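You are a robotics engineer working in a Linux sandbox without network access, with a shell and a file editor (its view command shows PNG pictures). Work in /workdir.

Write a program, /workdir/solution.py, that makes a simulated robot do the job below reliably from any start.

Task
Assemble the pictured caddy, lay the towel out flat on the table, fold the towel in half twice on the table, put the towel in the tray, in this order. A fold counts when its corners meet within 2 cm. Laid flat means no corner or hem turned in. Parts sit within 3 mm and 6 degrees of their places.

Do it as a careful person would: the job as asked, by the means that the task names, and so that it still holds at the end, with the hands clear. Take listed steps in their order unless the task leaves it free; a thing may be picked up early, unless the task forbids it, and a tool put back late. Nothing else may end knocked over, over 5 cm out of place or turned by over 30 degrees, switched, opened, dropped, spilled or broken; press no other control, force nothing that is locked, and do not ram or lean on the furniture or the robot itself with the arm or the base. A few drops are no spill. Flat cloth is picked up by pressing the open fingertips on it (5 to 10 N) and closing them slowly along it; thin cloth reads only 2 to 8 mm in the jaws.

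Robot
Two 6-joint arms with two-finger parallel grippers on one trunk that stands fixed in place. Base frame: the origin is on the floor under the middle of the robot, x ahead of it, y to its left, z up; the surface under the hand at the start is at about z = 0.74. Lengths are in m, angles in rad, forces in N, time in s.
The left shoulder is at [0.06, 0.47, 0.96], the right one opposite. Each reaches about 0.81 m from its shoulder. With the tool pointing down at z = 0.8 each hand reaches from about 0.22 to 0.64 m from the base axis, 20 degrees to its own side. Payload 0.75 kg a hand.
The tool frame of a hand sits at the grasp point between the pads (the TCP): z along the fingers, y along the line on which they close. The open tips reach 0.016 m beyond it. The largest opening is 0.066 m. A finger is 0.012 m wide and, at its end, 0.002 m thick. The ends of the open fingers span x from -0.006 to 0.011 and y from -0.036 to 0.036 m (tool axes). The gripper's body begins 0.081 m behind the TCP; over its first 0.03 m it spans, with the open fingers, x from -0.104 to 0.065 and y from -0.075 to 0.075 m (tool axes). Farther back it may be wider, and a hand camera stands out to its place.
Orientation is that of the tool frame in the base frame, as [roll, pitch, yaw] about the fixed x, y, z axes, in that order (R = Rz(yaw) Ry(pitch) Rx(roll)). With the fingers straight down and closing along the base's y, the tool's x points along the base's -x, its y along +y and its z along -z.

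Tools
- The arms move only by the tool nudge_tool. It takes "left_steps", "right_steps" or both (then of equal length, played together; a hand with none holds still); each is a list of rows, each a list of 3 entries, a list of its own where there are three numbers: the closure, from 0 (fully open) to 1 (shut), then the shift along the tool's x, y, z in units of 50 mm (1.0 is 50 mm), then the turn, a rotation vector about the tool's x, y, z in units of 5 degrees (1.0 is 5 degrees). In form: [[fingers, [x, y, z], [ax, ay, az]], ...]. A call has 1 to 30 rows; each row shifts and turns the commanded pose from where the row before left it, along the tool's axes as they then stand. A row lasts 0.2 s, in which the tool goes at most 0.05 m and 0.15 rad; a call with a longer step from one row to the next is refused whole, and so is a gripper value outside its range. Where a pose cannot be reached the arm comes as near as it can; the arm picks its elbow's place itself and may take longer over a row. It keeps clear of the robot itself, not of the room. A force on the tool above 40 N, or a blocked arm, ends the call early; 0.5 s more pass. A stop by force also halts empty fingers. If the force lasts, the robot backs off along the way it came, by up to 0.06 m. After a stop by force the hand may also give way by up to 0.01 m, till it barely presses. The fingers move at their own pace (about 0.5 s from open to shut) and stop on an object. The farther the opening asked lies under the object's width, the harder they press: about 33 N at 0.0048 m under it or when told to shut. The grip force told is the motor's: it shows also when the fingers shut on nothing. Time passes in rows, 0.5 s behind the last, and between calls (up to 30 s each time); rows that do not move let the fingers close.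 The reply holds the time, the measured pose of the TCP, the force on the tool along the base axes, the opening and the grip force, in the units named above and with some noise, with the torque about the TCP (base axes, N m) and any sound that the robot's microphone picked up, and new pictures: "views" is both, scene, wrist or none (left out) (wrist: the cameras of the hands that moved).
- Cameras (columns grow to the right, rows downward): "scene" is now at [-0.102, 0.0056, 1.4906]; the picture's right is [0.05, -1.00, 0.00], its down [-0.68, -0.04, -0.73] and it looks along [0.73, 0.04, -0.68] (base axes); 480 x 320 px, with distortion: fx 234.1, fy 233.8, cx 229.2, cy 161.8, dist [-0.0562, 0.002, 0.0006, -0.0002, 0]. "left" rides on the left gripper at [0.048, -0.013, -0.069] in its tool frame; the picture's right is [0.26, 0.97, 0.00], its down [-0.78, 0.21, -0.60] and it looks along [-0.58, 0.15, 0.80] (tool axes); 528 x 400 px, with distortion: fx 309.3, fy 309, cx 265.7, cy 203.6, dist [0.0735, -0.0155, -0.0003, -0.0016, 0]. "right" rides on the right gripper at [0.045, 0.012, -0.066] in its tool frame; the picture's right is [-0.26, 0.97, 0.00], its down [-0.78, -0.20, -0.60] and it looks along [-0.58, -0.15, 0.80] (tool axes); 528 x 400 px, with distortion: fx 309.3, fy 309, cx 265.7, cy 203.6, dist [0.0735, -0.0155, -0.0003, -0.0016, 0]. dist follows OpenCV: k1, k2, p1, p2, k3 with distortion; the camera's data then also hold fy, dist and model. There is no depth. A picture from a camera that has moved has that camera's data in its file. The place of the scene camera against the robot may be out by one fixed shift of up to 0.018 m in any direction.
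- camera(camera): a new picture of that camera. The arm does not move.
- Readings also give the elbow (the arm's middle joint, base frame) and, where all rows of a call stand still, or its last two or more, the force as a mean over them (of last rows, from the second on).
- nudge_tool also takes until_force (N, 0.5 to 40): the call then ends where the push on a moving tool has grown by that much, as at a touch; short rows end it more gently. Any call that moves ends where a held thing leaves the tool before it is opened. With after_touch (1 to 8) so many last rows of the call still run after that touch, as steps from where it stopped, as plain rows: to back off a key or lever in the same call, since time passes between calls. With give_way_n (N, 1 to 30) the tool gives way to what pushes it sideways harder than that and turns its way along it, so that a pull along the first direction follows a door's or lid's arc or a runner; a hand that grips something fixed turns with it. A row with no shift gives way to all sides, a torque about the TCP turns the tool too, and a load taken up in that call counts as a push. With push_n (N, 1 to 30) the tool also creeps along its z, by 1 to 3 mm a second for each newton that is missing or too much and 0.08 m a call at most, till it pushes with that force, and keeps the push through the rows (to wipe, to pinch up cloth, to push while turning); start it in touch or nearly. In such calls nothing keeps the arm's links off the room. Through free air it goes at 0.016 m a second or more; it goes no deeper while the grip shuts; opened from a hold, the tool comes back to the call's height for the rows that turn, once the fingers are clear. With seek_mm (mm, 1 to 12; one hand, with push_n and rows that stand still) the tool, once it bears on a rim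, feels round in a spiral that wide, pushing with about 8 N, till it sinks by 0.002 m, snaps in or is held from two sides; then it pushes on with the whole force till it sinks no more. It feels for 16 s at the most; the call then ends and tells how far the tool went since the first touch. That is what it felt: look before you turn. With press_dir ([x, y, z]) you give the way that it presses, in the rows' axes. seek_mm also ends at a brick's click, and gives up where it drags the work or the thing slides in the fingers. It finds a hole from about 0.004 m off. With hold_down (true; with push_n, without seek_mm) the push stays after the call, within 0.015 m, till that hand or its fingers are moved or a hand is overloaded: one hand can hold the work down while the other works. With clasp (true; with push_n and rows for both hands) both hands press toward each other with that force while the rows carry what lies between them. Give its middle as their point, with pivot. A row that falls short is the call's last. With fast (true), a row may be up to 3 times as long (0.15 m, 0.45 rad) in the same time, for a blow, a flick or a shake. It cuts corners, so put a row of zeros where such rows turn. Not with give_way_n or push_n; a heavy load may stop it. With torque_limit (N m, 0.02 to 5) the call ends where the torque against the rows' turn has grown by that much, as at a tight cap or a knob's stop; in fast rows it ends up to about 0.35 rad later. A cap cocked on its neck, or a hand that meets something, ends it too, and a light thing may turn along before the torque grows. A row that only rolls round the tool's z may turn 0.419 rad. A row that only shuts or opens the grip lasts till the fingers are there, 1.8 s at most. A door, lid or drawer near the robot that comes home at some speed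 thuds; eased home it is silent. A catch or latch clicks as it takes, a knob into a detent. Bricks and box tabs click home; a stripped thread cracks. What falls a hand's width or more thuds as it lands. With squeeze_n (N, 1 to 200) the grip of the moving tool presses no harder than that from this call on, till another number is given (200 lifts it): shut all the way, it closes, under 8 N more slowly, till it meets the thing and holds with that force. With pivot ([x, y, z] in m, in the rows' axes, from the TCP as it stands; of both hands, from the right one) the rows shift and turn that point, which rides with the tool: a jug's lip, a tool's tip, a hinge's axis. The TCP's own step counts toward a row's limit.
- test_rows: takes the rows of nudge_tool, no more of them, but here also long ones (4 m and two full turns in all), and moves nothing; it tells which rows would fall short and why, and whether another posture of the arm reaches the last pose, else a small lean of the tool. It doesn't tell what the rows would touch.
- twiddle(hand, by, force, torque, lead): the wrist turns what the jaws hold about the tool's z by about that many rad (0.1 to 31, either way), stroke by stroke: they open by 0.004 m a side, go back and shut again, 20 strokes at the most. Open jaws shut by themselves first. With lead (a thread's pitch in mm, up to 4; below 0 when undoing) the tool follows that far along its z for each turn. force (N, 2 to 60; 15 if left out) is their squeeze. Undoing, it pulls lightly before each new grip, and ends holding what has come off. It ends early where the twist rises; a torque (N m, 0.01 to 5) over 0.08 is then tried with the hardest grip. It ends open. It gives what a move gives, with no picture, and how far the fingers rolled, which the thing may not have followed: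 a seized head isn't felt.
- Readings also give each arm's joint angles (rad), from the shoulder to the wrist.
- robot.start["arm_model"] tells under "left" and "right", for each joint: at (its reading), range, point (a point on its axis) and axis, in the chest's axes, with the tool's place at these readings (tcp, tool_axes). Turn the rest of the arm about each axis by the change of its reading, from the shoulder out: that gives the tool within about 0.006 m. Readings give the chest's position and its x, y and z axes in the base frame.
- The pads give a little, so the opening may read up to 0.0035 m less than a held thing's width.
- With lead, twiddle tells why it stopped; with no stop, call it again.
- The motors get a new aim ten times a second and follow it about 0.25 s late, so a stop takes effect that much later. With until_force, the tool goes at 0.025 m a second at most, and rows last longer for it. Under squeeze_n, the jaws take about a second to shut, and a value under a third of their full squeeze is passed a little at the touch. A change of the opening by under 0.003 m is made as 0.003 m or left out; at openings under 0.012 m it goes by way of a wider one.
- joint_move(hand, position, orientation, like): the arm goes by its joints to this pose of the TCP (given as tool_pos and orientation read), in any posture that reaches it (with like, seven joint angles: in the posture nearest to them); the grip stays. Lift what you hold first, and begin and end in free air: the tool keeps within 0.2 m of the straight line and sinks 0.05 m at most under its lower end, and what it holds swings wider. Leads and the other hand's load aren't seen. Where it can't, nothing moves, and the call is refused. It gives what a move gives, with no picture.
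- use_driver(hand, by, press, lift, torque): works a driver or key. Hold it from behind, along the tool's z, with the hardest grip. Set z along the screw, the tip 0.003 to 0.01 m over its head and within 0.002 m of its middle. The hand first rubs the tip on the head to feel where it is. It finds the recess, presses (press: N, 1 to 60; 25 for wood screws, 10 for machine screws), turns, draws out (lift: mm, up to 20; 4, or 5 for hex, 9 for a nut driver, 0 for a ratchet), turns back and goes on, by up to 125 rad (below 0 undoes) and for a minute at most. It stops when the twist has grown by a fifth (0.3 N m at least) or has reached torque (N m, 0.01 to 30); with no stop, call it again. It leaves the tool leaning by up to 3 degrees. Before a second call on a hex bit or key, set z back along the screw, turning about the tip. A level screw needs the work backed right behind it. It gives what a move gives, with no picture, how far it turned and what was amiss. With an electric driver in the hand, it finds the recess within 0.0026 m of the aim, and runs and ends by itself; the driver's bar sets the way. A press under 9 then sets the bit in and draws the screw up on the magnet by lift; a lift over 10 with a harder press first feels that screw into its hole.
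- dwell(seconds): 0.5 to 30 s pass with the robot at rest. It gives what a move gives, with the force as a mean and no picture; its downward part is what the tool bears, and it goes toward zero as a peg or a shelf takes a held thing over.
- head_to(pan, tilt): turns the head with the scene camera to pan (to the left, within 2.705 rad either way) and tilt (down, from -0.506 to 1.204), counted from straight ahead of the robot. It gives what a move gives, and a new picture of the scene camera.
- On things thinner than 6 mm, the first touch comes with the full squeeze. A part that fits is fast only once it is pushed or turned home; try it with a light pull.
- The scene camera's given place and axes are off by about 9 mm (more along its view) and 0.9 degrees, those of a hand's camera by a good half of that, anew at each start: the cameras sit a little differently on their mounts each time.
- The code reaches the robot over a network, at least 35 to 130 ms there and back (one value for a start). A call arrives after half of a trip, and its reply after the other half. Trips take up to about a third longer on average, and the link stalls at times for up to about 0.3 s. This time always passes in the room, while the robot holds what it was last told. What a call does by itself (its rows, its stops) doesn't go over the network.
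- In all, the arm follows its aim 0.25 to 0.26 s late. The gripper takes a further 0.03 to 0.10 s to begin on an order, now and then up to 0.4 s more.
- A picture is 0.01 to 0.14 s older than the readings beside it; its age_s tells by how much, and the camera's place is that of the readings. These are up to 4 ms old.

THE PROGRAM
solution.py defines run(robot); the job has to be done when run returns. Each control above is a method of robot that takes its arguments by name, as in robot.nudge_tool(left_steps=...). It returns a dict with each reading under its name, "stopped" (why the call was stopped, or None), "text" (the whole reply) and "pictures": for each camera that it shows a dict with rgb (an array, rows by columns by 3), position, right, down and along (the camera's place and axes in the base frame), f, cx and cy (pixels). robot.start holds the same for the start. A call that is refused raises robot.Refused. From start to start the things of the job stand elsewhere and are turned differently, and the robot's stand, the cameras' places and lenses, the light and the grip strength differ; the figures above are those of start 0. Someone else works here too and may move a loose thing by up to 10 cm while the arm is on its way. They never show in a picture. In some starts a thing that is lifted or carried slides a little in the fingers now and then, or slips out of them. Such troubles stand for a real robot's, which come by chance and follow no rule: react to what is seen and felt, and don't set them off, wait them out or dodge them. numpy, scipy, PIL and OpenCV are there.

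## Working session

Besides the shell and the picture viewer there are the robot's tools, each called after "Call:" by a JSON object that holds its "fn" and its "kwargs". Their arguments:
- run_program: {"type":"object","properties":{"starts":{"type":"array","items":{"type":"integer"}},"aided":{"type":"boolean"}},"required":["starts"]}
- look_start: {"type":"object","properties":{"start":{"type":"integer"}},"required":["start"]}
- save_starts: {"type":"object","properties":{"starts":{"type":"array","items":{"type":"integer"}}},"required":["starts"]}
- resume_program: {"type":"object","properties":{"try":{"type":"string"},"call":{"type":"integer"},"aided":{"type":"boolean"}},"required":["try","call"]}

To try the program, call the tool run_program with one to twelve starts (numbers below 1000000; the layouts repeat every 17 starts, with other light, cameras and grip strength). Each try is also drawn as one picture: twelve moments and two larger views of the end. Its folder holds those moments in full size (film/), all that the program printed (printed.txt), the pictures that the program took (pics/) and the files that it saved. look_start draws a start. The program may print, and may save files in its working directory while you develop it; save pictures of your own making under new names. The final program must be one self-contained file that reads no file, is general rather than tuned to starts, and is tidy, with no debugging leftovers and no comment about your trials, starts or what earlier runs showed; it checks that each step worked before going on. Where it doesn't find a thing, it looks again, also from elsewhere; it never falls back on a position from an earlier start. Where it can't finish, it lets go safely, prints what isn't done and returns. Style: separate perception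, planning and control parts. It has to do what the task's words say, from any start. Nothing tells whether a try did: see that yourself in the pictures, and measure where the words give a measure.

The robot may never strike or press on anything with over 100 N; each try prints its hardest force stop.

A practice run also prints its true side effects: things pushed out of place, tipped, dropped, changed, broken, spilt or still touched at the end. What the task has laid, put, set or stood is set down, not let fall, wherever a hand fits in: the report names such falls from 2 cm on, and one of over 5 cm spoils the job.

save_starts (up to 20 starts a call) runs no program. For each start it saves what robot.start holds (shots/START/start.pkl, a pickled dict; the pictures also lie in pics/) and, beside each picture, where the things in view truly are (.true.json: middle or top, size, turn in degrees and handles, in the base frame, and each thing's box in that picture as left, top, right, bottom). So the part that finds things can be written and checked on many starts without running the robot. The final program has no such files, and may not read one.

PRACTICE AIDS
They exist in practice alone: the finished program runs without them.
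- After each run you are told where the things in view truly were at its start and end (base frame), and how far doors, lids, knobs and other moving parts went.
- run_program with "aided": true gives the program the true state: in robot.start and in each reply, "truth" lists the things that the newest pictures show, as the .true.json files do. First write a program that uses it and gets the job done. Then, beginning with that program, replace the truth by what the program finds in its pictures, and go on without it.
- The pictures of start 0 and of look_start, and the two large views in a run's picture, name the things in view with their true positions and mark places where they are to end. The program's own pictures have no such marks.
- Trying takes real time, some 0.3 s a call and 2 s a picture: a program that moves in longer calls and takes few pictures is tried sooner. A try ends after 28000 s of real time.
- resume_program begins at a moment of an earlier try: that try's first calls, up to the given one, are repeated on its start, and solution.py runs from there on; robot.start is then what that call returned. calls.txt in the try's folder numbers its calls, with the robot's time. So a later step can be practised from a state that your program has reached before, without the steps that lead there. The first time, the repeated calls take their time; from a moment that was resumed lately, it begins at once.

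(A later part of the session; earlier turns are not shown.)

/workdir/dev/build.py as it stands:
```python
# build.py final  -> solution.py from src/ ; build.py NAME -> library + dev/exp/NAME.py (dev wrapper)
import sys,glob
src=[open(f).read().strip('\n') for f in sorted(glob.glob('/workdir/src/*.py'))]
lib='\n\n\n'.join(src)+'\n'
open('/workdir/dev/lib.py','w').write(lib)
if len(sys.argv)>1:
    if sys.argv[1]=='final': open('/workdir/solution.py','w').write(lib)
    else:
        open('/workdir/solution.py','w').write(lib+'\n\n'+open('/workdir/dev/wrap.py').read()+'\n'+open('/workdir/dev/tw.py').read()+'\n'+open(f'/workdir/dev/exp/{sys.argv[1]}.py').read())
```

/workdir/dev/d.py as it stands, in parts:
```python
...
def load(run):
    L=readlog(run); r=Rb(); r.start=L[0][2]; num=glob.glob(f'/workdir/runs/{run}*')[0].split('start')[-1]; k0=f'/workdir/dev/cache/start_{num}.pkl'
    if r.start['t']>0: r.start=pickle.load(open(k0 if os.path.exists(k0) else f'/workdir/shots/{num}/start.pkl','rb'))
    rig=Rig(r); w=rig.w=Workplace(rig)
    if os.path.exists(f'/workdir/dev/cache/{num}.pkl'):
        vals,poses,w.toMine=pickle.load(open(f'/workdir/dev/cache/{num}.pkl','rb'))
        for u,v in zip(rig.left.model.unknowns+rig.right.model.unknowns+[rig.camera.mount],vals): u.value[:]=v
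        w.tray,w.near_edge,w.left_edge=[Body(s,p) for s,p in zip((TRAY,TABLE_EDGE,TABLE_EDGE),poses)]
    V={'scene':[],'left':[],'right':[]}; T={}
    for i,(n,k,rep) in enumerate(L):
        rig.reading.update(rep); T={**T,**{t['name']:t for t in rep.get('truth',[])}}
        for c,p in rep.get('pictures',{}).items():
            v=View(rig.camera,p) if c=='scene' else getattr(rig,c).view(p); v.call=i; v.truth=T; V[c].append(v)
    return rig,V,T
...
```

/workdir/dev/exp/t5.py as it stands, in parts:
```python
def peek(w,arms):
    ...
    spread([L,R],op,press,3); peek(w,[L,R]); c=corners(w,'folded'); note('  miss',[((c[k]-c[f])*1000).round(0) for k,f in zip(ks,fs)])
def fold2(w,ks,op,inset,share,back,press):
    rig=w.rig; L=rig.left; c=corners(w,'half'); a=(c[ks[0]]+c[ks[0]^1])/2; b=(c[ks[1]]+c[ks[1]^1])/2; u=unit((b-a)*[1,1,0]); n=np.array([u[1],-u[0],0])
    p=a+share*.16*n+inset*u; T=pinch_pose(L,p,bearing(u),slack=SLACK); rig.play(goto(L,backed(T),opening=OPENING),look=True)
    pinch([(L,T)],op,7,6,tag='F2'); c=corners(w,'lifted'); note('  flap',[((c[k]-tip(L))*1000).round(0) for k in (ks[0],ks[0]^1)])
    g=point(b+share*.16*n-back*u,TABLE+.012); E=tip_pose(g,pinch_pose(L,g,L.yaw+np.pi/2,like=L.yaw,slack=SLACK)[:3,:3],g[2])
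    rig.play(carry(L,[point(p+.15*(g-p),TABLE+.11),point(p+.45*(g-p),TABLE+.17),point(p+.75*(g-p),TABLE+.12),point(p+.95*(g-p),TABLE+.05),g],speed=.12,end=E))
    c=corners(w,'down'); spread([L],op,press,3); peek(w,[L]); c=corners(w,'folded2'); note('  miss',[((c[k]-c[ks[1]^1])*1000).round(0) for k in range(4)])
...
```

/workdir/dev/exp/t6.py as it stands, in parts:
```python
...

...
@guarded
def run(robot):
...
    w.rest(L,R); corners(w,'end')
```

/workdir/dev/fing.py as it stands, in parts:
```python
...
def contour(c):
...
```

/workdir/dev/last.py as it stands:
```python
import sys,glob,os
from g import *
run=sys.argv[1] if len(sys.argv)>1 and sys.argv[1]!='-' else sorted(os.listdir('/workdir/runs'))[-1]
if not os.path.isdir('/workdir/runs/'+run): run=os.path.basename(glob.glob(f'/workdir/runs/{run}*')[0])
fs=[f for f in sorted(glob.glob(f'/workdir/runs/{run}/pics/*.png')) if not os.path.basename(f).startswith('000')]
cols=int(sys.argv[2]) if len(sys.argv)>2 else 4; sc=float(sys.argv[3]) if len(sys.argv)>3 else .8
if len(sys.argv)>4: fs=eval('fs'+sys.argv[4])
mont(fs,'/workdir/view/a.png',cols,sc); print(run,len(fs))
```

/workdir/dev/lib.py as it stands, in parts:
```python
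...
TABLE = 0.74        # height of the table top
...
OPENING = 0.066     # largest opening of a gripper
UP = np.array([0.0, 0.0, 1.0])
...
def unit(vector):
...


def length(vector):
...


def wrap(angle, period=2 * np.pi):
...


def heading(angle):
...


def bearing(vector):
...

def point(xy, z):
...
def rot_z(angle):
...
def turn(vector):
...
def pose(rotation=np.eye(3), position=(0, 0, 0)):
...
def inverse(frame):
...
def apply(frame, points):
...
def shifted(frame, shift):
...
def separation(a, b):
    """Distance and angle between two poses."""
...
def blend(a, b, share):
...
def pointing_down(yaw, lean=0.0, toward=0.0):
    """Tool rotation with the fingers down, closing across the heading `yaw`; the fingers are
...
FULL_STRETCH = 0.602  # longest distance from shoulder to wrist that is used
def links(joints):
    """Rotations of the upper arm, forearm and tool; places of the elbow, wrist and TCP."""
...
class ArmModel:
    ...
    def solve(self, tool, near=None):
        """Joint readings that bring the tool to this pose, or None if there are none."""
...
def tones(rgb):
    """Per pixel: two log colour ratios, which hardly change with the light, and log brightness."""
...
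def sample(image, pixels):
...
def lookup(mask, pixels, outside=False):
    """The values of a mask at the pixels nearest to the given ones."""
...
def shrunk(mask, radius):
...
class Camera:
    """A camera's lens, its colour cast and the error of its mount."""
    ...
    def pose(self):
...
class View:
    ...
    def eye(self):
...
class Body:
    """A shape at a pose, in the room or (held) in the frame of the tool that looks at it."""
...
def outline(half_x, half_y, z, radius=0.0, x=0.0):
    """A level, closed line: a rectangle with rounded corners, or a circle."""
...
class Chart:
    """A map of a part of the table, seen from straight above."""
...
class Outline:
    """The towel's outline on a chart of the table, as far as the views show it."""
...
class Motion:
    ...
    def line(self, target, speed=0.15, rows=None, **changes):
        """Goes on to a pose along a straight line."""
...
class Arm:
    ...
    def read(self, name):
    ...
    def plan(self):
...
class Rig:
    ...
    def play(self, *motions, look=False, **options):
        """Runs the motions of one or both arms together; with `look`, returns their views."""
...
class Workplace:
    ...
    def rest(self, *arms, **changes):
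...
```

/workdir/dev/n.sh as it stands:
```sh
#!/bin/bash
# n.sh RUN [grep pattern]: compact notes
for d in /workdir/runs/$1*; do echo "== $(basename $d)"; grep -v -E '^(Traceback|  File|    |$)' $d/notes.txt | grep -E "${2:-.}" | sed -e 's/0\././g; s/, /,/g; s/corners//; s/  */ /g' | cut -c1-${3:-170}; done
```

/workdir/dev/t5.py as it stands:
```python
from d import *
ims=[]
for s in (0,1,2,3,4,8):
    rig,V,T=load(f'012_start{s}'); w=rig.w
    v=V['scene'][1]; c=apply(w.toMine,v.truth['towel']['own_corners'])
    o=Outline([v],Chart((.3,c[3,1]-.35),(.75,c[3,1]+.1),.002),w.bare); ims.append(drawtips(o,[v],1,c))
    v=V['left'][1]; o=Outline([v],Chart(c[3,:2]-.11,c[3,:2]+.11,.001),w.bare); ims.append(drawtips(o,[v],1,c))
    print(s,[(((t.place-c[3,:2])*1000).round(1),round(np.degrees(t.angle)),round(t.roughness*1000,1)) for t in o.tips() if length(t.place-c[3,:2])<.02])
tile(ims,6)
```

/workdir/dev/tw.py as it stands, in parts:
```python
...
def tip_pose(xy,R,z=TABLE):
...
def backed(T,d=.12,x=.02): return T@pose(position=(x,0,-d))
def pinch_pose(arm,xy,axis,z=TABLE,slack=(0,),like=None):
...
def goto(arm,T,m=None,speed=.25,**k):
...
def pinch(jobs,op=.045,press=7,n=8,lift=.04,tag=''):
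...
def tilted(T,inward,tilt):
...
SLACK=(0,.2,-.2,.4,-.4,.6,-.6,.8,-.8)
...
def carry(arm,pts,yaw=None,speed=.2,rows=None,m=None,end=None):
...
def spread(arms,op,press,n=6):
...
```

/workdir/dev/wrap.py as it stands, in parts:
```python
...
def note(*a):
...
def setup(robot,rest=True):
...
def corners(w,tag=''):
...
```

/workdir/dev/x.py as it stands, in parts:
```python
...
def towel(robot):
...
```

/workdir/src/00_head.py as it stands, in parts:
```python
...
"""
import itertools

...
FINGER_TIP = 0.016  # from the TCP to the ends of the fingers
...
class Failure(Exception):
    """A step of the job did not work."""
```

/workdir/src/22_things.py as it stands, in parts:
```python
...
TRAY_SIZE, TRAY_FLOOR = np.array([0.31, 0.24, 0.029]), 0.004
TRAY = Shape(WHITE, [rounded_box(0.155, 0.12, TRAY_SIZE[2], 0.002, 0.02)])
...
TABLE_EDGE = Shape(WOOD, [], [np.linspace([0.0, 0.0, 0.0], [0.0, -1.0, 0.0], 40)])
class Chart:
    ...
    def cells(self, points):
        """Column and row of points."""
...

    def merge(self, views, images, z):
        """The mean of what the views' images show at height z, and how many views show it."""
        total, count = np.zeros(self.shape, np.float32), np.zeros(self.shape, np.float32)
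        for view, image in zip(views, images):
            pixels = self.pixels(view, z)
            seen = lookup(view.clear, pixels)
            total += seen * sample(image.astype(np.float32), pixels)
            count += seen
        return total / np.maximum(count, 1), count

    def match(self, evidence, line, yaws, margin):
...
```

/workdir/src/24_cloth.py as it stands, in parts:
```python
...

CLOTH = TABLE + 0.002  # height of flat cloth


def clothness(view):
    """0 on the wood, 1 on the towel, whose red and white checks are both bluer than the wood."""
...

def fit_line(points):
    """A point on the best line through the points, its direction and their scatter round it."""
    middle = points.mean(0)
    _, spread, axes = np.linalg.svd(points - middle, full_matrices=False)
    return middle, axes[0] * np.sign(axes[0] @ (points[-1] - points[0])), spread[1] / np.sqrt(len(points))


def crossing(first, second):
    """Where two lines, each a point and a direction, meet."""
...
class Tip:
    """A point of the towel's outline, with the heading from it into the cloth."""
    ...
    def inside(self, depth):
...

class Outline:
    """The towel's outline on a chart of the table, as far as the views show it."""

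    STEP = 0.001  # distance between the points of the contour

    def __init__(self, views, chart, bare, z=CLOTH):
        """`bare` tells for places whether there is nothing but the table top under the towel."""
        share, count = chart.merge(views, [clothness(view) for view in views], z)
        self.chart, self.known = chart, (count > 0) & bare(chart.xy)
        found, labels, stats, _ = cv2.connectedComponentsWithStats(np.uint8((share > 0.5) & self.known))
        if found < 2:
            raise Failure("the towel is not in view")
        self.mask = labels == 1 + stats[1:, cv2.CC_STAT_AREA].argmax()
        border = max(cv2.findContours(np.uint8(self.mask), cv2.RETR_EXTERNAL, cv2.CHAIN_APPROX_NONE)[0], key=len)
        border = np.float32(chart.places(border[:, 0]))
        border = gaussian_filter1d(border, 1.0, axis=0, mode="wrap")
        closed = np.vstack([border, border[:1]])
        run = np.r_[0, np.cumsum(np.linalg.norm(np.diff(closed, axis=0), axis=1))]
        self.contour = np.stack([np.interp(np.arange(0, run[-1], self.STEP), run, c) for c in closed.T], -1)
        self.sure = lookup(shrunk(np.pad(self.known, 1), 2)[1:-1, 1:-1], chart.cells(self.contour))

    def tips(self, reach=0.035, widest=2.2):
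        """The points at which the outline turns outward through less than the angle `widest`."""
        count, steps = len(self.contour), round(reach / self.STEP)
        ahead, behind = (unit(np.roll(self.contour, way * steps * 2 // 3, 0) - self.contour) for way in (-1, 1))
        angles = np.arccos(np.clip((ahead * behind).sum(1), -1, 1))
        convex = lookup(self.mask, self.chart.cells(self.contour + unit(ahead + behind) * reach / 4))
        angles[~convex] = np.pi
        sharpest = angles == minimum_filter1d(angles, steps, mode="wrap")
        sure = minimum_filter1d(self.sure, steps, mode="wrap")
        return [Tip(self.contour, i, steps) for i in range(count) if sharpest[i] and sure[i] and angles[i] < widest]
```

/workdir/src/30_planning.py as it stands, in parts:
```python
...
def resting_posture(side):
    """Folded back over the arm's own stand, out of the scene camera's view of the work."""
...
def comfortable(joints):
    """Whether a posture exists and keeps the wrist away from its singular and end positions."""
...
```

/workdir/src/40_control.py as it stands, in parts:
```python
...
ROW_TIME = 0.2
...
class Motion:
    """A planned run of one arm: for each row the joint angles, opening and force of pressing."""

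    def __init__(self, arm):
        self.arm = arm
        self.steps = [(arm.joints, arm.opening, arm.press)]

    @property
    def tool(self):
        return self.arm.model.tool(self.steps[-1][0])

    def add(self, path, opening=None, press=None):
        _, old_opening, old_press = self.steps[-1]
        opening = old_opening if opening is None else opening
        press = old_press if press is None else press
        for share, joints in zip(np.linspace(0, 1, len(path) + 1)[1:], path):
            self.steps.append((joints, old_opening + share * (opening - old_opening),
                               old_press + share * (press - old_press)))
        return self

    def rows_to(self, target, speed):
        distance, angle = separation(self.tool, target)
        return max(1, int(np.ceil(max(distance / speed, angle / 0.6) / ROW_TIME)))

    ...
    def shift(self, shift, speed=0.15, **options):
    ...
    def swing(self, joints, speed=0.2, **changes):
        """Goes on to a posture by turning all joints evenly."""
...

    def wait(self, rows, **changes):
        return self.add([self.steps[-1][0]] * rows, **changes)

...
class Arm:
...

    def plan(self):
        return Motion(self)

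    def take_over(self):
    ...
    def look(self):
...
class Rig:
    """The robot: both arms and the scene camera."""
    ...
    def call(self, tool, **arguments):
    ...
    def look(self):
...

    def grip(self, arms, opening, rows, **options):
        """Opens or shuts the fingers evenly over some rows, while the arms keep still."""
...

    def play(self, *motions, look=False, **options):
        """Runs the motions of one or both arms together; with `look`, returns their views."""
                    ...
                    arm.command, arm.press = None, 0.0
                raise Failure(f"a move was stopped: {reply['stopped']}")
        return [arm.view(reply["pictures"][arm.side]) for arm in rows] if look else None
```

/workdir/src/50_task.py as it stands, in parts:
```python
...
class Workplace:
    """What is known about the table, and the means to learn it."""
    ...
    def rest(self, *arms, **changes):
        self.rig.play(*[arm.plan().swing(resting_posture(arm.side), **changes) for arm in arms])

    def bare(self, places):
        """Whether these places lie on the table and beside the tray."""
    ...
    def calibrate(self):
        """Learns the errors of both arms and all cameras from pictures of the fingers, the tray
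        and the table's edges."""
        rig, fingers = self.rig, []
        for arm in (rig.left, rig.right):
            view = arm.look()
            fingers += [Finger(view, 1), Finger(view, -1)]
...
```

View /workdir/view/a.png

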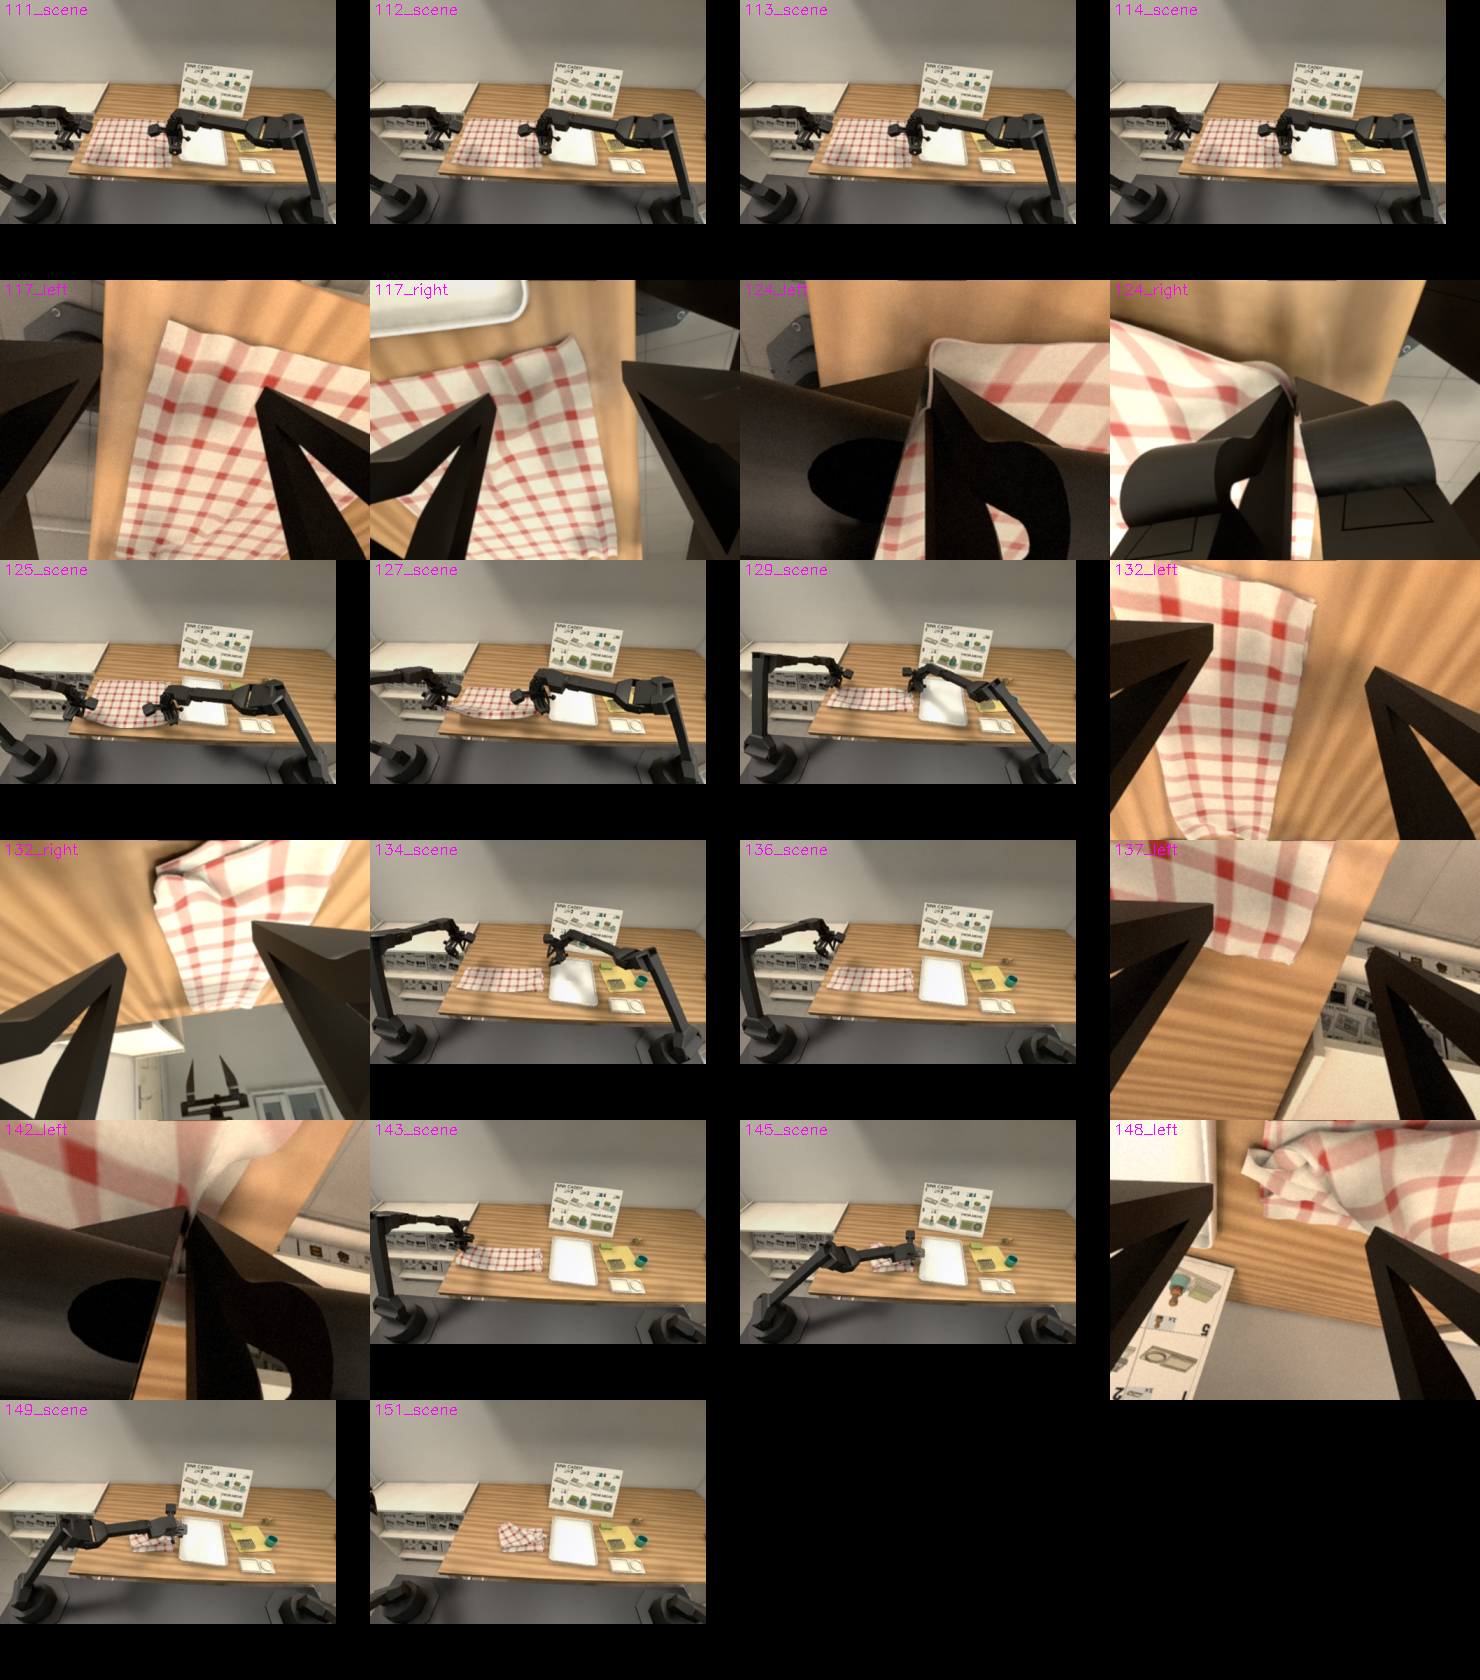

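```bash
cd /workdir
sed -n '100,112p' runs/018_start0/calls.txt | tr '\n' ';'
python - <<'E'
p='/workdir/dev/exp/t5.py'; s=open(p).read()
s=s[:s.index('def fold2')]+'''
def end_pinch(w,a,u,n,share,op,inset,tilt,rows=6,F=7):
    rig=w.rig; L=rig.left; p=a+share*.16*n; T=pinch_pose(L,p+inset*u,bearing(u),slack=SLACK); v,=rig.play(goto(L,backed(T),opening=OPENING),look=True)
    o=Outline([v],Chart(p-.08,p+.08,.001),w.bare); r=o.contour[o.sure]-p[:2]; r=r[(abs(r@n[:2])<.012)&(abs(r@u[:2])<.035)]
    d=np.median(r@u[:2]) if len(r) else 0; note('  edge',round(d,4),len(r)); p=p+(d+inset)*u
    T=tilted(pinch_pose(L,p,bearing(u),slack=SLACK),bearing(u),-tilt); T=shifted(T,op/2*np.radians(tilt)*UP)
    pinch([(L,T)],op,F,rows,tag=f'E {share} {op} {inset} {tilt}'); return p,T
@guarded
def run(robot):
    rig,w=setup(robot); L,R=rig.left,rig.right; ks=(3,0)
    c=corners(w,'half'); a=(c[3]+c[2])/2; b=(c[0]+c[1])/2; u=unit((b-a)*[1,1,0]); n=np.array([u[1],-u[0],0])
    for share,op,inset,tilt in ((.15,.04,.014,6),(.85,.04,.014,11),(.5,.04,.014,8)):
        p,T=end_pinch(w,a,u,n,share,op,inset,tilt); c=corners(w,'lifted')
        if share==.5: break
        rig.play(L.plan().line(shifted(T,-.015*u+.004*UP),.06)); spread([L],op,0,2)
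    g=point(b+share*.16*n+.02*-u,TABLE+.012); E=tip_pose(g,pinch_pose(L,g,L.yaw+np.pi/2,like=L.yaw,slack=SLACK)[:3,:3],g[2])
    rig.play(carry(L,[point(p+.15*(g-p),TABLE+.11),point(p+.45*(g-p),TABLE+.17)],speed=.12)); corners(w,'apex')
    rig.play(carry(L,[point(p+.75*(g-p),TABLE+.12),point(p+.95*(g-p),TABLE+.05),g],speed=.12,end=E))
    c=corners(w,'down'); spread([L],op,0,2); peek(w,[L]); c=corners(w,'folded2'); note('  miss',[((c[k]-c[ks[1]^1])*1000).round(0) for k in range(4)])
    w.rest(L,R); corners(w,'end')
'''
open('/workdir/dev/exp/t6.py','w').write(s)
E
python dev/build.py t6
```

```text
100 200.4 s camera;101 204.6 s nudge_tool;102 204.7 s camera;103 211.5 s nudge_tool;104 213.6 s nudge_tool;105 215.5 s nudge_tool;106 215.7 s camera;107 221.3 s nudge_tool;108 221.5 s camera;109 225.7 s nudge_tool;110 228.8 s nudge_tool;111 230.4 s nudge_tool;112 233.5 s nudge_tool;
```

Call:
{"fn": "resume_program", "kwargs": {"try": "018_start0", "call": 108, "aided": true}}

```text
start 0: the program ran to its end; ended at 295 s after 39 calls; force stops 0; side effects: none; picture: runs/019_start0/film.png
truly, at the start (base frame, m): sink caddy middle [0.32, -0.445, 0.751], turned -92.0 degrees; soap grid middle [0.445, -0.431, 0.758], turned -84.0 degrees; brush cup middle [0.457, -0.567, 0.773], turned 96.0 degrees; olive soap middle [0.575, -0.41, 0.76], turned -93.0 degrees; pot brush middle [0.642, -0.639, 0.756], turned 52.0 degrees; towel middle [0.507, 0.237, 0.761], its own corners [[0.552, 0.225, 0.741], [0.433, 0.115, 0.752], [0.53, 0.194, 0.797], [0.53, 0.418, 0.741]], 25% lying open; table top [0.645, -0.41, 0.74], turned 90.0 degrees; towel tray top [0.474, -0.194, 0.744], turned -96.0 degrees; tray middle [0.474, -0.194, 0.754], turned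 -96.0 degrees; yellow soap board middle [0.496, -0.469, 0.744], turned -84.0 degrees
truly, at the end (base frame, m): sink caddy middle [0.32, -0.445, 0.751], turned -92.0 degrees; soap grid middle [0.445, -0.431, 0.758], turned -84.0 degrees; brush cup middle [0.457, -0.567, 0.773], turned 96.0 degrees; olive soap middle [0.575, -0.41, 0.76], turned -93.0 degrees; pot brush middle [0.642, -0.639, 0.756], turned 52.0 degrees; towel middle [0.471, 0.231, 0.742], its own corners [[0.543, 0.004, 0.76], [0.531, -0.006, 0.749], [0.553, 0.458, 0.741], [0.549, 0.466, 0.741]], 50% lying open; table top [0.645, -0.41, 0.74], turned 90.0 degrees; towel tray top [0.474, -0.194, 0.744], turned -96.0 degrees
```

```bash
cd /workdir; dev/n.sh 019 . 200; cd dev; python last.py 019 4 .6
```

```text
== 019_start0
half # 1 t 221.5 [[.535,-.029,.767],[.531,-.035,.751],[.539,.427,.741],[.542,.423,.741]] open .51 top .767 sides [.018 .462 .005 .453]
 edge -.005 24
 close None
E .15 .04 .014 6 l err [-4. -1. -2.] tilt .6 F 13.4 shut .0026 up .0026
 press [[-.5],[4.6],[7.5]]
lifted # 9 t 237.8 [[.541,-.019,.76],[.531,-.028,.749],[.53,.418,.797],[.531,.414,.802]] open .48 top .804 sides [.017 .449 .006 .435]
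 edge -.032 24
 close None
E .85 .04 .014 11 l err [-4. -1. -1.] tilt -.2 F 12.5 shut .0099 up .0026
 press [[5.0],[1.6]]
lifted # 18 t 255.2 [[.543,-.004,.759],[.532,-.015,.749],[.544,.455,.741],[.541,.462,.741]] open .5 top .788 sides [.018 .47 .008 .466]
 edge 0 0
 close None
E .5 .04 .014 8 l err [-7. . .] tilt .1 F 8.3 shut .0 up .0
 press [[2.8],[4.6],[6.4]]
lifted # 28 t 274.5 [[.538,.0,.76],[.526,-.01,.749],[.549,.454,.741],[.545,.462,.741]] open .5 top .76 sides [.019 .465 .009 .462]
apex # 30 t 278.0 [[.538,.0,.76],[.526,-.01,.749],[.549,.454,.741],[.545,.462,.741]] open .5 top .76 sides [.019 .465 .009 .462]
down # 32 t 282.3 [[.538,.0,.76],[.526,-.01,.749],[.549,.454,.741],[.545,.462,.741]] open .5 top .76 sides [.019 .465 .009 .462]
folded2 # 36 t 287.8 [[.538,.0,.76],[.526,-.01,.749],[.549,.454,.741],[.545,.462,.741]] open .5 top .76 sides [.019 .465 .009 .462]
 miss [array([12.,1.,11.]),array([.,.,.]),array([ 22.,464., -8.]),array([ 19.,472., -8.])]
end # 39 t 294.8 [[.538,.0,.76],[.526,-.01,.749],[.549,.454,.741],[.545,.462,.741]] open .5 top .76 sides [.019 .465 .009 .462]
wall 161 cpu 2
019_start0 16
```

View /workdir/view/a.png

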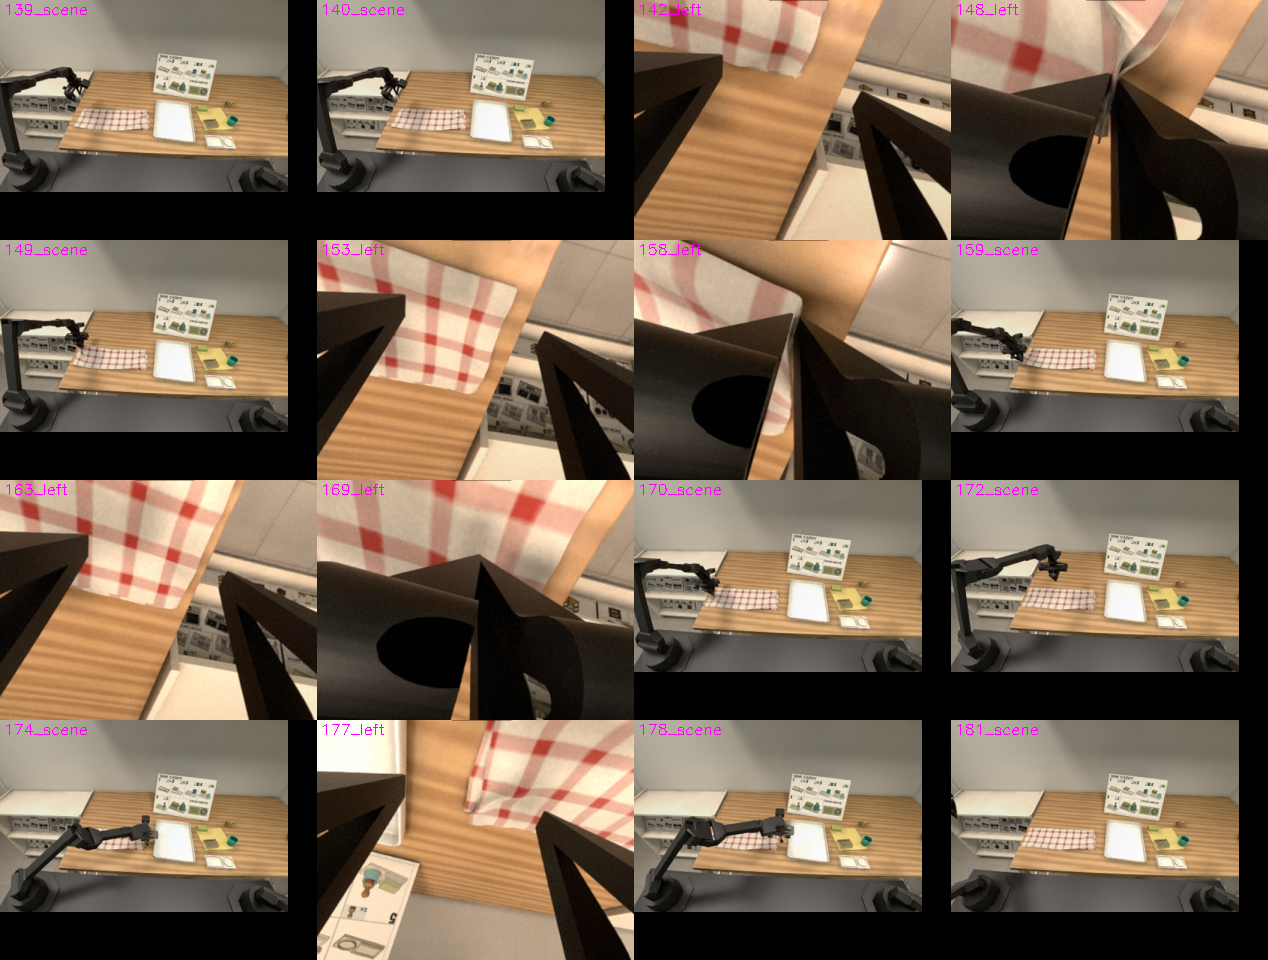

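```bash
cd /workdir
cd dev; cat > t8.py <<'E'
from d import *
for s in range(17):
    T=json.load(open(glob.glob(f'/workdir/shots/{s}/pics/*scene.true.json')[0])); T=T if isinstance(T,list) else T.get('things',T)
    T={t['name']:t for t in T}; tr=T['tray']; tb=T['table']
    P=apply(pose(rot_z(np.radians(tr['yaw']+90)),point(tr['centre'],TABLE)),outline(.155,.12,0,.02))
    xn=tb['centre'][0]-min(tb['size'][:2])/2-.01 if 'centre' in tb else None; yl=tb['centre'][1]+max(tb['size'][:2])/2+.01; y0=P[:,1].max()
    print(s,'xn',round(xn,3),'yl',round(yl,3),'ytray',round(y0,3),'tray',np.round(tr['centre'][:2],2),round(tr['yaw']+90),'traynear',round(P[:,0].min()-xn,3),'reach far',round(np.hypot(xn+.35-.06,y0+.045+.47),3),'mid',round(np.hypot(xn+.12-.06,y0+.04+.47),3),'L->tray',round(np.hypot(tr['centre'][0]-.1-.06,tr['centre'][1]-.47),2))
print(tb)
E
python t8.py
```

```text
Traceback (most recent call last):
  File "/workdir/dev/t8.py", line 6, in <module>
    xn=tb['centre'][0]-min(tb['size'][:2])/2-.01 if 'centre' in tb else None; yl=tb['centre'][1]+max(tb['size'][:2])/2+.01; y0=P[:,1].max()
                                                                                 ~~^^^^^^^^^^
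KeyError: 'centre'
```

```bash
cd /workdir/dev; python - <<'E'
import json,glob
T=json.load(open(glob.glob('/workdir/shots/0/pics/*scene.true.json')[0])); T=T if isinstance(T,list) else T.get('things',T)
for t in T:
    if t['name'] in('table','towel','towel tray'): print(t)
E
sed -i "s/xn=tb\['centre'\].*y0=P/c=tb['top_centre'] if 'top_centre' in tb else [v for k,v in tb.items() if isinstance(v,list) and len(v)==3][0]; xn=c[0]-min(tb['size'][:2])\/2-.01; yl=c[1]+max(tb['size'][:2])\/2+.01; y0=P/" t8.py; python t8.py | head -17
```

```text
{'name': 'towel', 'centre': [0.507, 0.237, 0.761], 'corners': [[0.476, 0.389, 0.766], [0.433, 0.115, 0.752], [0.549, 0.145, 0.741], [0.538, 0.428, 0.75]], 'top_z': 0.818, 'own_corners': [[0.552, 0.225, 0.741], [0.433, 0.115, 0.752], [0.53, 0.194, 0.797], [0.53, 0.418, 0.741]], 'lies_open': 0.25, 'box': [138, 169, 210, 207]}
{'name': 'table', 'top': [0.645, -0.41, 0.74], 'size': [1.77, 0.78], 'yaw': 90.0}
{'name': 'towel tray', 'top': [0.474, -0.194, 0.744], 'size': [0.234, 0.304], 'yaw': -96.0}
0 xn 0.245 yl 0.485 ytray -0.061 tray [ 0.47 -0.19] -6 traynear 0.064 reach far 0.702 mid 0.543 L->tray 0.73
1 xn 0.295 yl 0.535 ytray 0.003 tray [ 0.54 -0.14] 13 traynear 0.073 reach far 0.781 mid 0.624 L->tray 0.72
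2 xn 0.245 yl 0.485 ytray -0.065 tray [ 0.42 -0.19] 1 traynear 0.023 reach far 0.699 mid 0.54 L->tray 0.71
3 xn 0.245 yl 0.585 ytray 0.065 tray [ 0.47 -0.09] -16 traynear 0.047 reach far 0.789 mid 0.651 L->tray 0.64
4 xn 0.245 yl 0.585 ytray 0.054 tray [ 0.43 -0.08] 7 traynear 0.02 reach far 0.781 mid 0.641 L->tray 0.61Traceback (most recent call last):
  File "/workdir/dev/t8.py", line 4, in <module>
    T={t['name']:t for t in T}; tr=T['tray']; tb=T['table']
                                   ~^^^^^^^^
KeyError: 'tray'
```

```bash
cd /workdir/dev; sed -i "s/tr=T\['tray'\];/tr=T.get('tray') or dict(T['towel tray'],centre=T['towel tray']['top']);/" t8.py; python t8.py | head -17 | tail -12
```

```text
5 xn 0.295 yl 0.435 ytray -0.114 tray [ 0.54 -0.26] -10 traynear 0.075 reach far 0.709 mid 0.532 L->tray 0.82
6 xn 0.245 yl 0.485 ytray -0.088 tray [ 0.47 -0.21] -1 traynear 0.07 reach far 0.685 mid 0.521 L->tray 0.75
7 xn 0.295 yl 0.485 ytray -0.075 tray [ 0.52 -0.2 ] -3 traynear 0.063 reach far 0.732 mid 0.561 L->tray 0.76
8 xn 0.245 yl 0.535 ytray 0.002 tray [ 0.48 -0.14] 10 traynear 0.061 reach far 0.744 mid 0.596 L->tray 0.69
9 xn 0.245 yl 0.535 ytray 0.007 tray [ 0.45 -0.14] 12 traynear 0.036 reach far 0.747 mid 0.6 L->tray 0.68
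10 xn 0.295 yl 0.535 ytray -0.056 tray [ 0.53 -0.18] -1 traynear 0.08 reach far 0.744 mid 0.577 L->tray 0.75
11 xn 0.245 yl 0.485 ytray -0.065 tray [ 0.46 -0.19] 2 traynear 0.055 reach far 0.699 mid 0.539 L->tray 0.72
12 xn 0.245 yl 0.585 ytray 0.003 tray [ 0.44 -0.12] -1 traynear 0.038 reach far 0.745 mid 0.597 L->tray 0.65
13 xn 0.245 yl 0.485 ytray -0.089 tray [ 0.46 -0.22] -3 traynear 0.06 reach far 0.684 mid 0.52 L->tray 0.75
14 xn 0.295 yl 0.535 ytray -0.037 tray [ 0.57 -0.16] 0 traynear 0.116 reach far 0.755 mid 0.591 L->tray 0.75
15 xn 0.245 yl 0.385 ytray -0.16 tray [ 0.5 -0.3] -8 traynear 0.09 reach far 0.642 mid 0.464 L->tray 0.84
16 xn 0.295 yl 0.435 ytray -0.132 tray [ 0.5  -0.27] -7 traynear 0.037 reach far 0.699 mid 0.518 L->tray 0.81
```

```bash
cd /workdir; python - <<'E'
p='src/24_cloth.py'; s=open(p).read()
s=s.replace('''CLOTH = TABLE + 0.002  # height of flat cloth
''','''CLOTH = TABLE + 0.002  # height of flat cloth
TOWEL_LENGTH, TOWEL_WIDTH = 0.457, 0.325
''')
s=s.replace('''def fit_line(points):''','''def redness(view):
    """Above 0 on the towel's red checks."""
    return np.minimum(view.tones[..., 0] + 0.02, -0.13 - view.tones[..., 1])


def fit_line(points):''')
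a=s.index('class Outline:')
s=s[:a]+'''class Outline:
    """The towel's outline on a chart of the table, as far as the views show it."""

    STEP = 0.001  # distance between the points of the contour

    def __init__(self, views, chart, bare, z=CLOTH):
        """`bare` tells for places whether there is nothing but the table top under the towel."""
        share, count = chart.merge(views, [clothness(view) for view in views], z, least=True)
        self.red = chart.merge(views, [redness(view) for view in views], z)[0]
        self.chart, self.known = chart, (count > 0) & bare(chart.xy)
        found, labels = cv2.connectedComponents(np.uint8((share > 0.5) & self.known))
        red_areas = np.bincount(labels[self.red > 0], minlength=found + 1)[1:] * chart.cell**2
        if red_areas.max() < 0.0001:
            raise Failure("the towel is not in view")
        self.mask = labels == 1 + red_areas.argmax()
        border = max(cv2.findContours(np.uint8(self.mask), cv2.RETR_EXTERNAL, cv2.CHAIN_APPROX_NONE)[0], key=len)
        border = gaussian_filter1d(np.float32(chart.places(border[:, 0])), 1.0, axis=0, mode="wrap")
        self.area = cv2.contourArea(border)
        closed = np.vstack([border, border[:1]])
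        run = np.r_[0, np.cumsum(np.linalg.norm(np.diff(closed, axis=0), axis=1))]
        self.contour = np.stack([np.interp(np.arange(0, run[-1], self.STEP), run, c) for c in closed.T], -1)
        self.sure = lookup(shrunk(np.pad(self.known, 1), 2)[1:-1, 1:-1], chart.cells(self.contour))

    def tip_at(self, index, reach=0.035):
        return Tip(self.contour, index, round(reach / self.STEP))

    def tips(self, reach=0.035, widest=2.2):
        """The points at which the outline turns outward through less than the angle `widest`."""
        count, steps = len(self.contour), round(reach / self.STEP)
        ahead, behind = (unit(np.roll(self.contour, way * steps * 2 // 3, 0) - self.contour) for way in (-1, 1))
        angles = np.arccos(np.clip((ahead * behind).sum(1), -1, 1))
        convex = lookup(self.mask, self.chart.cells(self.contour + unit(ahead + behind) * reach / 4))
        angles[~convex] = np.pi
        sharpest = angles == minimum_filter1d(angles, steps, mode="wrap")
        sure = minimum_filter1d(self.sure, steps, mode="wrap")
        return [self.tip_at(i, reach) for i in range(count) if sharpest[i] and sure[i] and angles[i] < widest]

    def tip_near(self, place, within):
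        tips = [tip for tip in self.tips(widest=2.6) if length(tip.place - place[:2]) < within]
        return min(tips, key=lambda tip: length(tip.place - place[:2]) + 0.02 * tip.angle, default=None)

    def border(self, inner, inward):
        """Where the line through a place with the heading `inward` comes onto the cloth."""
        places = inner[:2] + np.arange(0.02, -0.07, -self.STEP / 2)[:, None] * heading(inward)[:2]
        covered = np.flatnonzero(lookup(self.mask, self.chart.cells(places)))
        return places[covered[-1]] if len(covered) else inner[:2]

    def edge(self, middle, outward, half_length):
        """The straight edge that faces `outward` within `half_length` to either side of `middle`."""
        ahead, across = heading(outward)[:2], heading(outward + np.pi / 2)[:2]
        offsets = self.contour - middle[:2]
        points = []
        for station in np.arange(-half_length, half_length, 0.004):
            column = np.flatnonzero(np.abs(offsets @ across - station) < 0.002)
            if len(column) and self.sure[index := column[(offsets[column] @ ahead).argmax()]]:
                points.append(self.contour[index])
        if len(points) < 8:
            raise Failure("an edge of the towel is hidden")
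        return fit_edge(np.array(points))

    def stripes(self, region, angle):
        """How clearly the checks in a region run along and across a heading."""
        inner = np.float32(shrunk(self.mask, 3))
        red = self.red - cv2.GaussianBlur(self.red * inner, (0, 0), 10) / (cv2.GaussianBlur(inner, (0, 0), 10) + 1e-3)
        region, energy = np.float32(region) * inner, 0.0
        for way in (angle, angle + np.pi / 2):
            kernel, step = np.zeros((35, 35), np.float32), np.round(17 * heading(way)[1::-1]).astype(int)
            cv2.line(kernel, 17 - step, 17 + step, 1)
            along, share = (cv2.filter2D(image, -1, kernel / kernel.sum()) for image in (red * region, region))
            energy += (along[share > 0.9]**2).sum() / ((share > 0.9).sum() + 1)
        return energy


def fit_edge(points):
    """The line through most of the points."""
    line = fit_line(points)
    for _ in range(3):
        distances = np.abs((points - line[0]) @ [line[1][1], -line[1][0]])
        line = fit_line(points[distances <= max(np.percentile(distances, 70), 0.002)])
    return line


class Sheet:
    """The towel seen as four straight edges. Its corners are in the order near left, near right,
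    far right, far left; `flaw` is the farthest that the outline and these edges lie apart."""

    def __init__(self, outline):
        contour = outline.contour
        box = cv2.boxPoints(cv2.minAreaRect(np.float32(contour))).astype(float)
        corners = np.array(sorted(box, key=lambda corner: wrap(bearing(corner - box.mean(0)) - np.pi / 2) % (2 * np.pi)))
        self.tips = [outline.tip_at(np.linalg.norm(contour - corner, axis=1).argmin()) for corner in corners]
        lines = []
        for start, end in zip(corners, np.roll(corners, -1, 0)):
            lines.append(outline.edge((start + end) / 2, bearing(end - start) - np.pi / 2, 0.42 * length(end - start)))
        self.corners = np.array([crossing(lines[i - 1], lines[i]) for i in range(4)])
        sides = np.linalg.norm(np.roll(self.corners, -1, 0) - self.corners, axis=1)
        self.length, self.width = sides[::2].mean(), sides[1::2].mean()
        self.yaw = bearing(self.corners[2:].mean(0) - self.corners[:2].mean(0))
        self.gaps = np.linalg.norm(contour[:, None] - self.corners, axis=2).min(0)
        polygon = np.float32(self.corners * 1000)
        self.flaw = max(abs(cv2.pointPolygonTest(polygon, tuple(p * 1000), True)) for p in contour[outline.sure]) / 1000


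def uppermost_peak(outline, left, right):
    """Whether of two peaks of a towel that lies doubled along its diagonal the left one belongs
    to the upper layer: where the layers overlap, the checks then run along its hem."""
    way = np.sign(np.cos(left.inward))
    hems = left.inward - way * left.angle / 2, right.inward + way * right.angle / 2
    notch = crossing((left.place, heading(hems[0])[:2]), (right.place, heading(hems[1])[:2]))
    offsets = outline.chart.xy - notch
    overlap = ((offsets @ heading(hems[0] + way * np.pi / 2)[:2] > 0) & (offsets @ heading(hems[1] - way * np.pi / 2)[:2] > 0)
               & (np.linalg.norm(offsets, axis=2) < 0.16))
    return outline.stripes(overlap, hems[0]) > outline.stripes(overlap, hems[1])
'''
open(p,'w').write(s)

p='src/22_things.py'; s=open(p).read()
s=s.replace('''    def merge(self, views, images, z):
        """The mean of what the views' images show at height z, and how many views show it."""
        total, count = np.zeros(self.shape, np.float32), np.zeros(self.shape, np.float32)
        for view, image in zip(views, images):
            pixels = self.pixels(view, z)
            seen = lookup(view.clear, pixels)
            total += seen * sample(image.astype(np.float32), pixels)
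            count += seen
        return total / np.maximum(count, 1), count
''','''    def merge(self, views, images, z, least=False):
        """The mean (or the least) of what the views' images show at height z, and how many
        views show it."""
        pixels = [self.pixels(view, z) for view in views]
        seen = np.array([lookup(view.clear, own) for view, own in zip(views, pixels)])
        values = np.array([sample(image.astype(np.float32), own) for image, own in zip(images, pixels)])
        count = np.float32(seen.sum(0))
        if least:
            return values.min(0, where=seen, initial=1e6) * (count > 0), count
        return (values * seen).sum(0) / np.maximum(count, 1), count
''')
open(p,'w').write(s)

p='src/30_planning.py'; s=open(p).read()
s+='''

FINGER_ENDS = np.array([[-0.003, 0, FINGER_TIP], [0.009, 0, FINGER_TIP]])
HOUSING = np.array([[x, y, z] for x in (-0.104, 0.065) for y in (-0.075, 0.075) for z in (-0.081, -0.111)])


def fingertips(tool):
    return apply(tool, FINGER_ENDS).mean(0)


def clears_tray(tool):
    return apply(tool, HOUSING)[:, 2].min() > TABLE + TRAY_SIZE[2] + 0.004


def stretch(joints):
    return length(links(joints)[1][1])


def upright_yaw(tool):
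    """The yaw that the tool has once its fingers are swung straight down."""
    axis = np.cross(tool[:3, 2], -UP)
    return bearing(-turn(unit(axis) * np.arctan2(length(axis), -tool[2, 2])) @ tool[:3, 0])


def pinch_pose(model, options, z=TABLE, tilt=0.0, like=None):
    """The easiest pose with the fingertips on the level z, for one of the options (cost, place,
    heading from the outer to the inner finger). `tilt` lowers the outer finger; the yaw stays
    within a quarter turn of `like`."""
    found = []
    for cost, place, axis in options:
        for yaw, lean in itertools.product((axis + np.pi / 2, axis - np.pi / 2), np.arange(-0.75, 0.76, 0.05)):
            if like is not None and abs(wrap(yaw - like)) > np.pi / 2:
                continue
            rotation = turn(-tilt * heading(axis + np.pi / 2)) @ pointing_down(yaw, lean, yaw)
            ends = FINGER_ENDS @ rotation.T
            tool = pose(rotation, point(place[:2] - ends.mean(0)[:2], z - ends[:, 2].min()))
            joints = model.solve(tool)
            if comfortable(joints) and comfortable(model.solve(shifted(tool, 0.04 * UP))) and clears_tray(tool):
                found.append((cost + abs(lean) + 0.15 * abs(joints[5]) + 12 * max(0, stretch(joints) - 0.57), tool))
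    if not found:
        raise Failure(f"the place {options[0][1][:2].round(2)} is out of reach")
    return min(found, key=lambda entry: entry[0])[1]


def swerves(axis, widest):
    """Headings round a wanted one, each with a cost that grows with its distance from it."""
    return [(2 * abs(swerve), axis + swerve) for swerve in widest * np.linspace(-1, 1, 9)]


def reaching(model, place, rotation, near=None, relaxed=0.585):
    """A posture with the fingertips at a place, for which the tool leans outward from the given
    rotation no more than it takes to keep the wrist within `relaxed` of the shoulder."""
    axis, posture = heading(bearing(place - model.shoulder[:3, 3]) - np.pi / 2), None
    for lean in np.arange(0, 1.9, 0.02):
        leaning = turn(lean * axis) @ rotation
        tool = pose(leaning, place - leaning @ FINGER_ENDS.mean(0))
        joints = model.solve(tool, near)
        if joints is not None and joints[4] > 0.2 and clears_tray(tool):
            posture = joints
            if stretch(joints) < relaxed:
                break
    return posture
'''
open(p,'w').write(s)

p='src/40_control.py'; s=open(p).read()
s=s.replace('''    def wait(self, rows, **changes):''','''    def carry(self, place, rows, rotation):
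        """Takes the fingertips straight to a place and the tool as near to a rotation as it gets there."""
        model, start, path = self.arm.model, self.tool, [self.steps[-1][0]]
        end = reaching(model, place, rotation)
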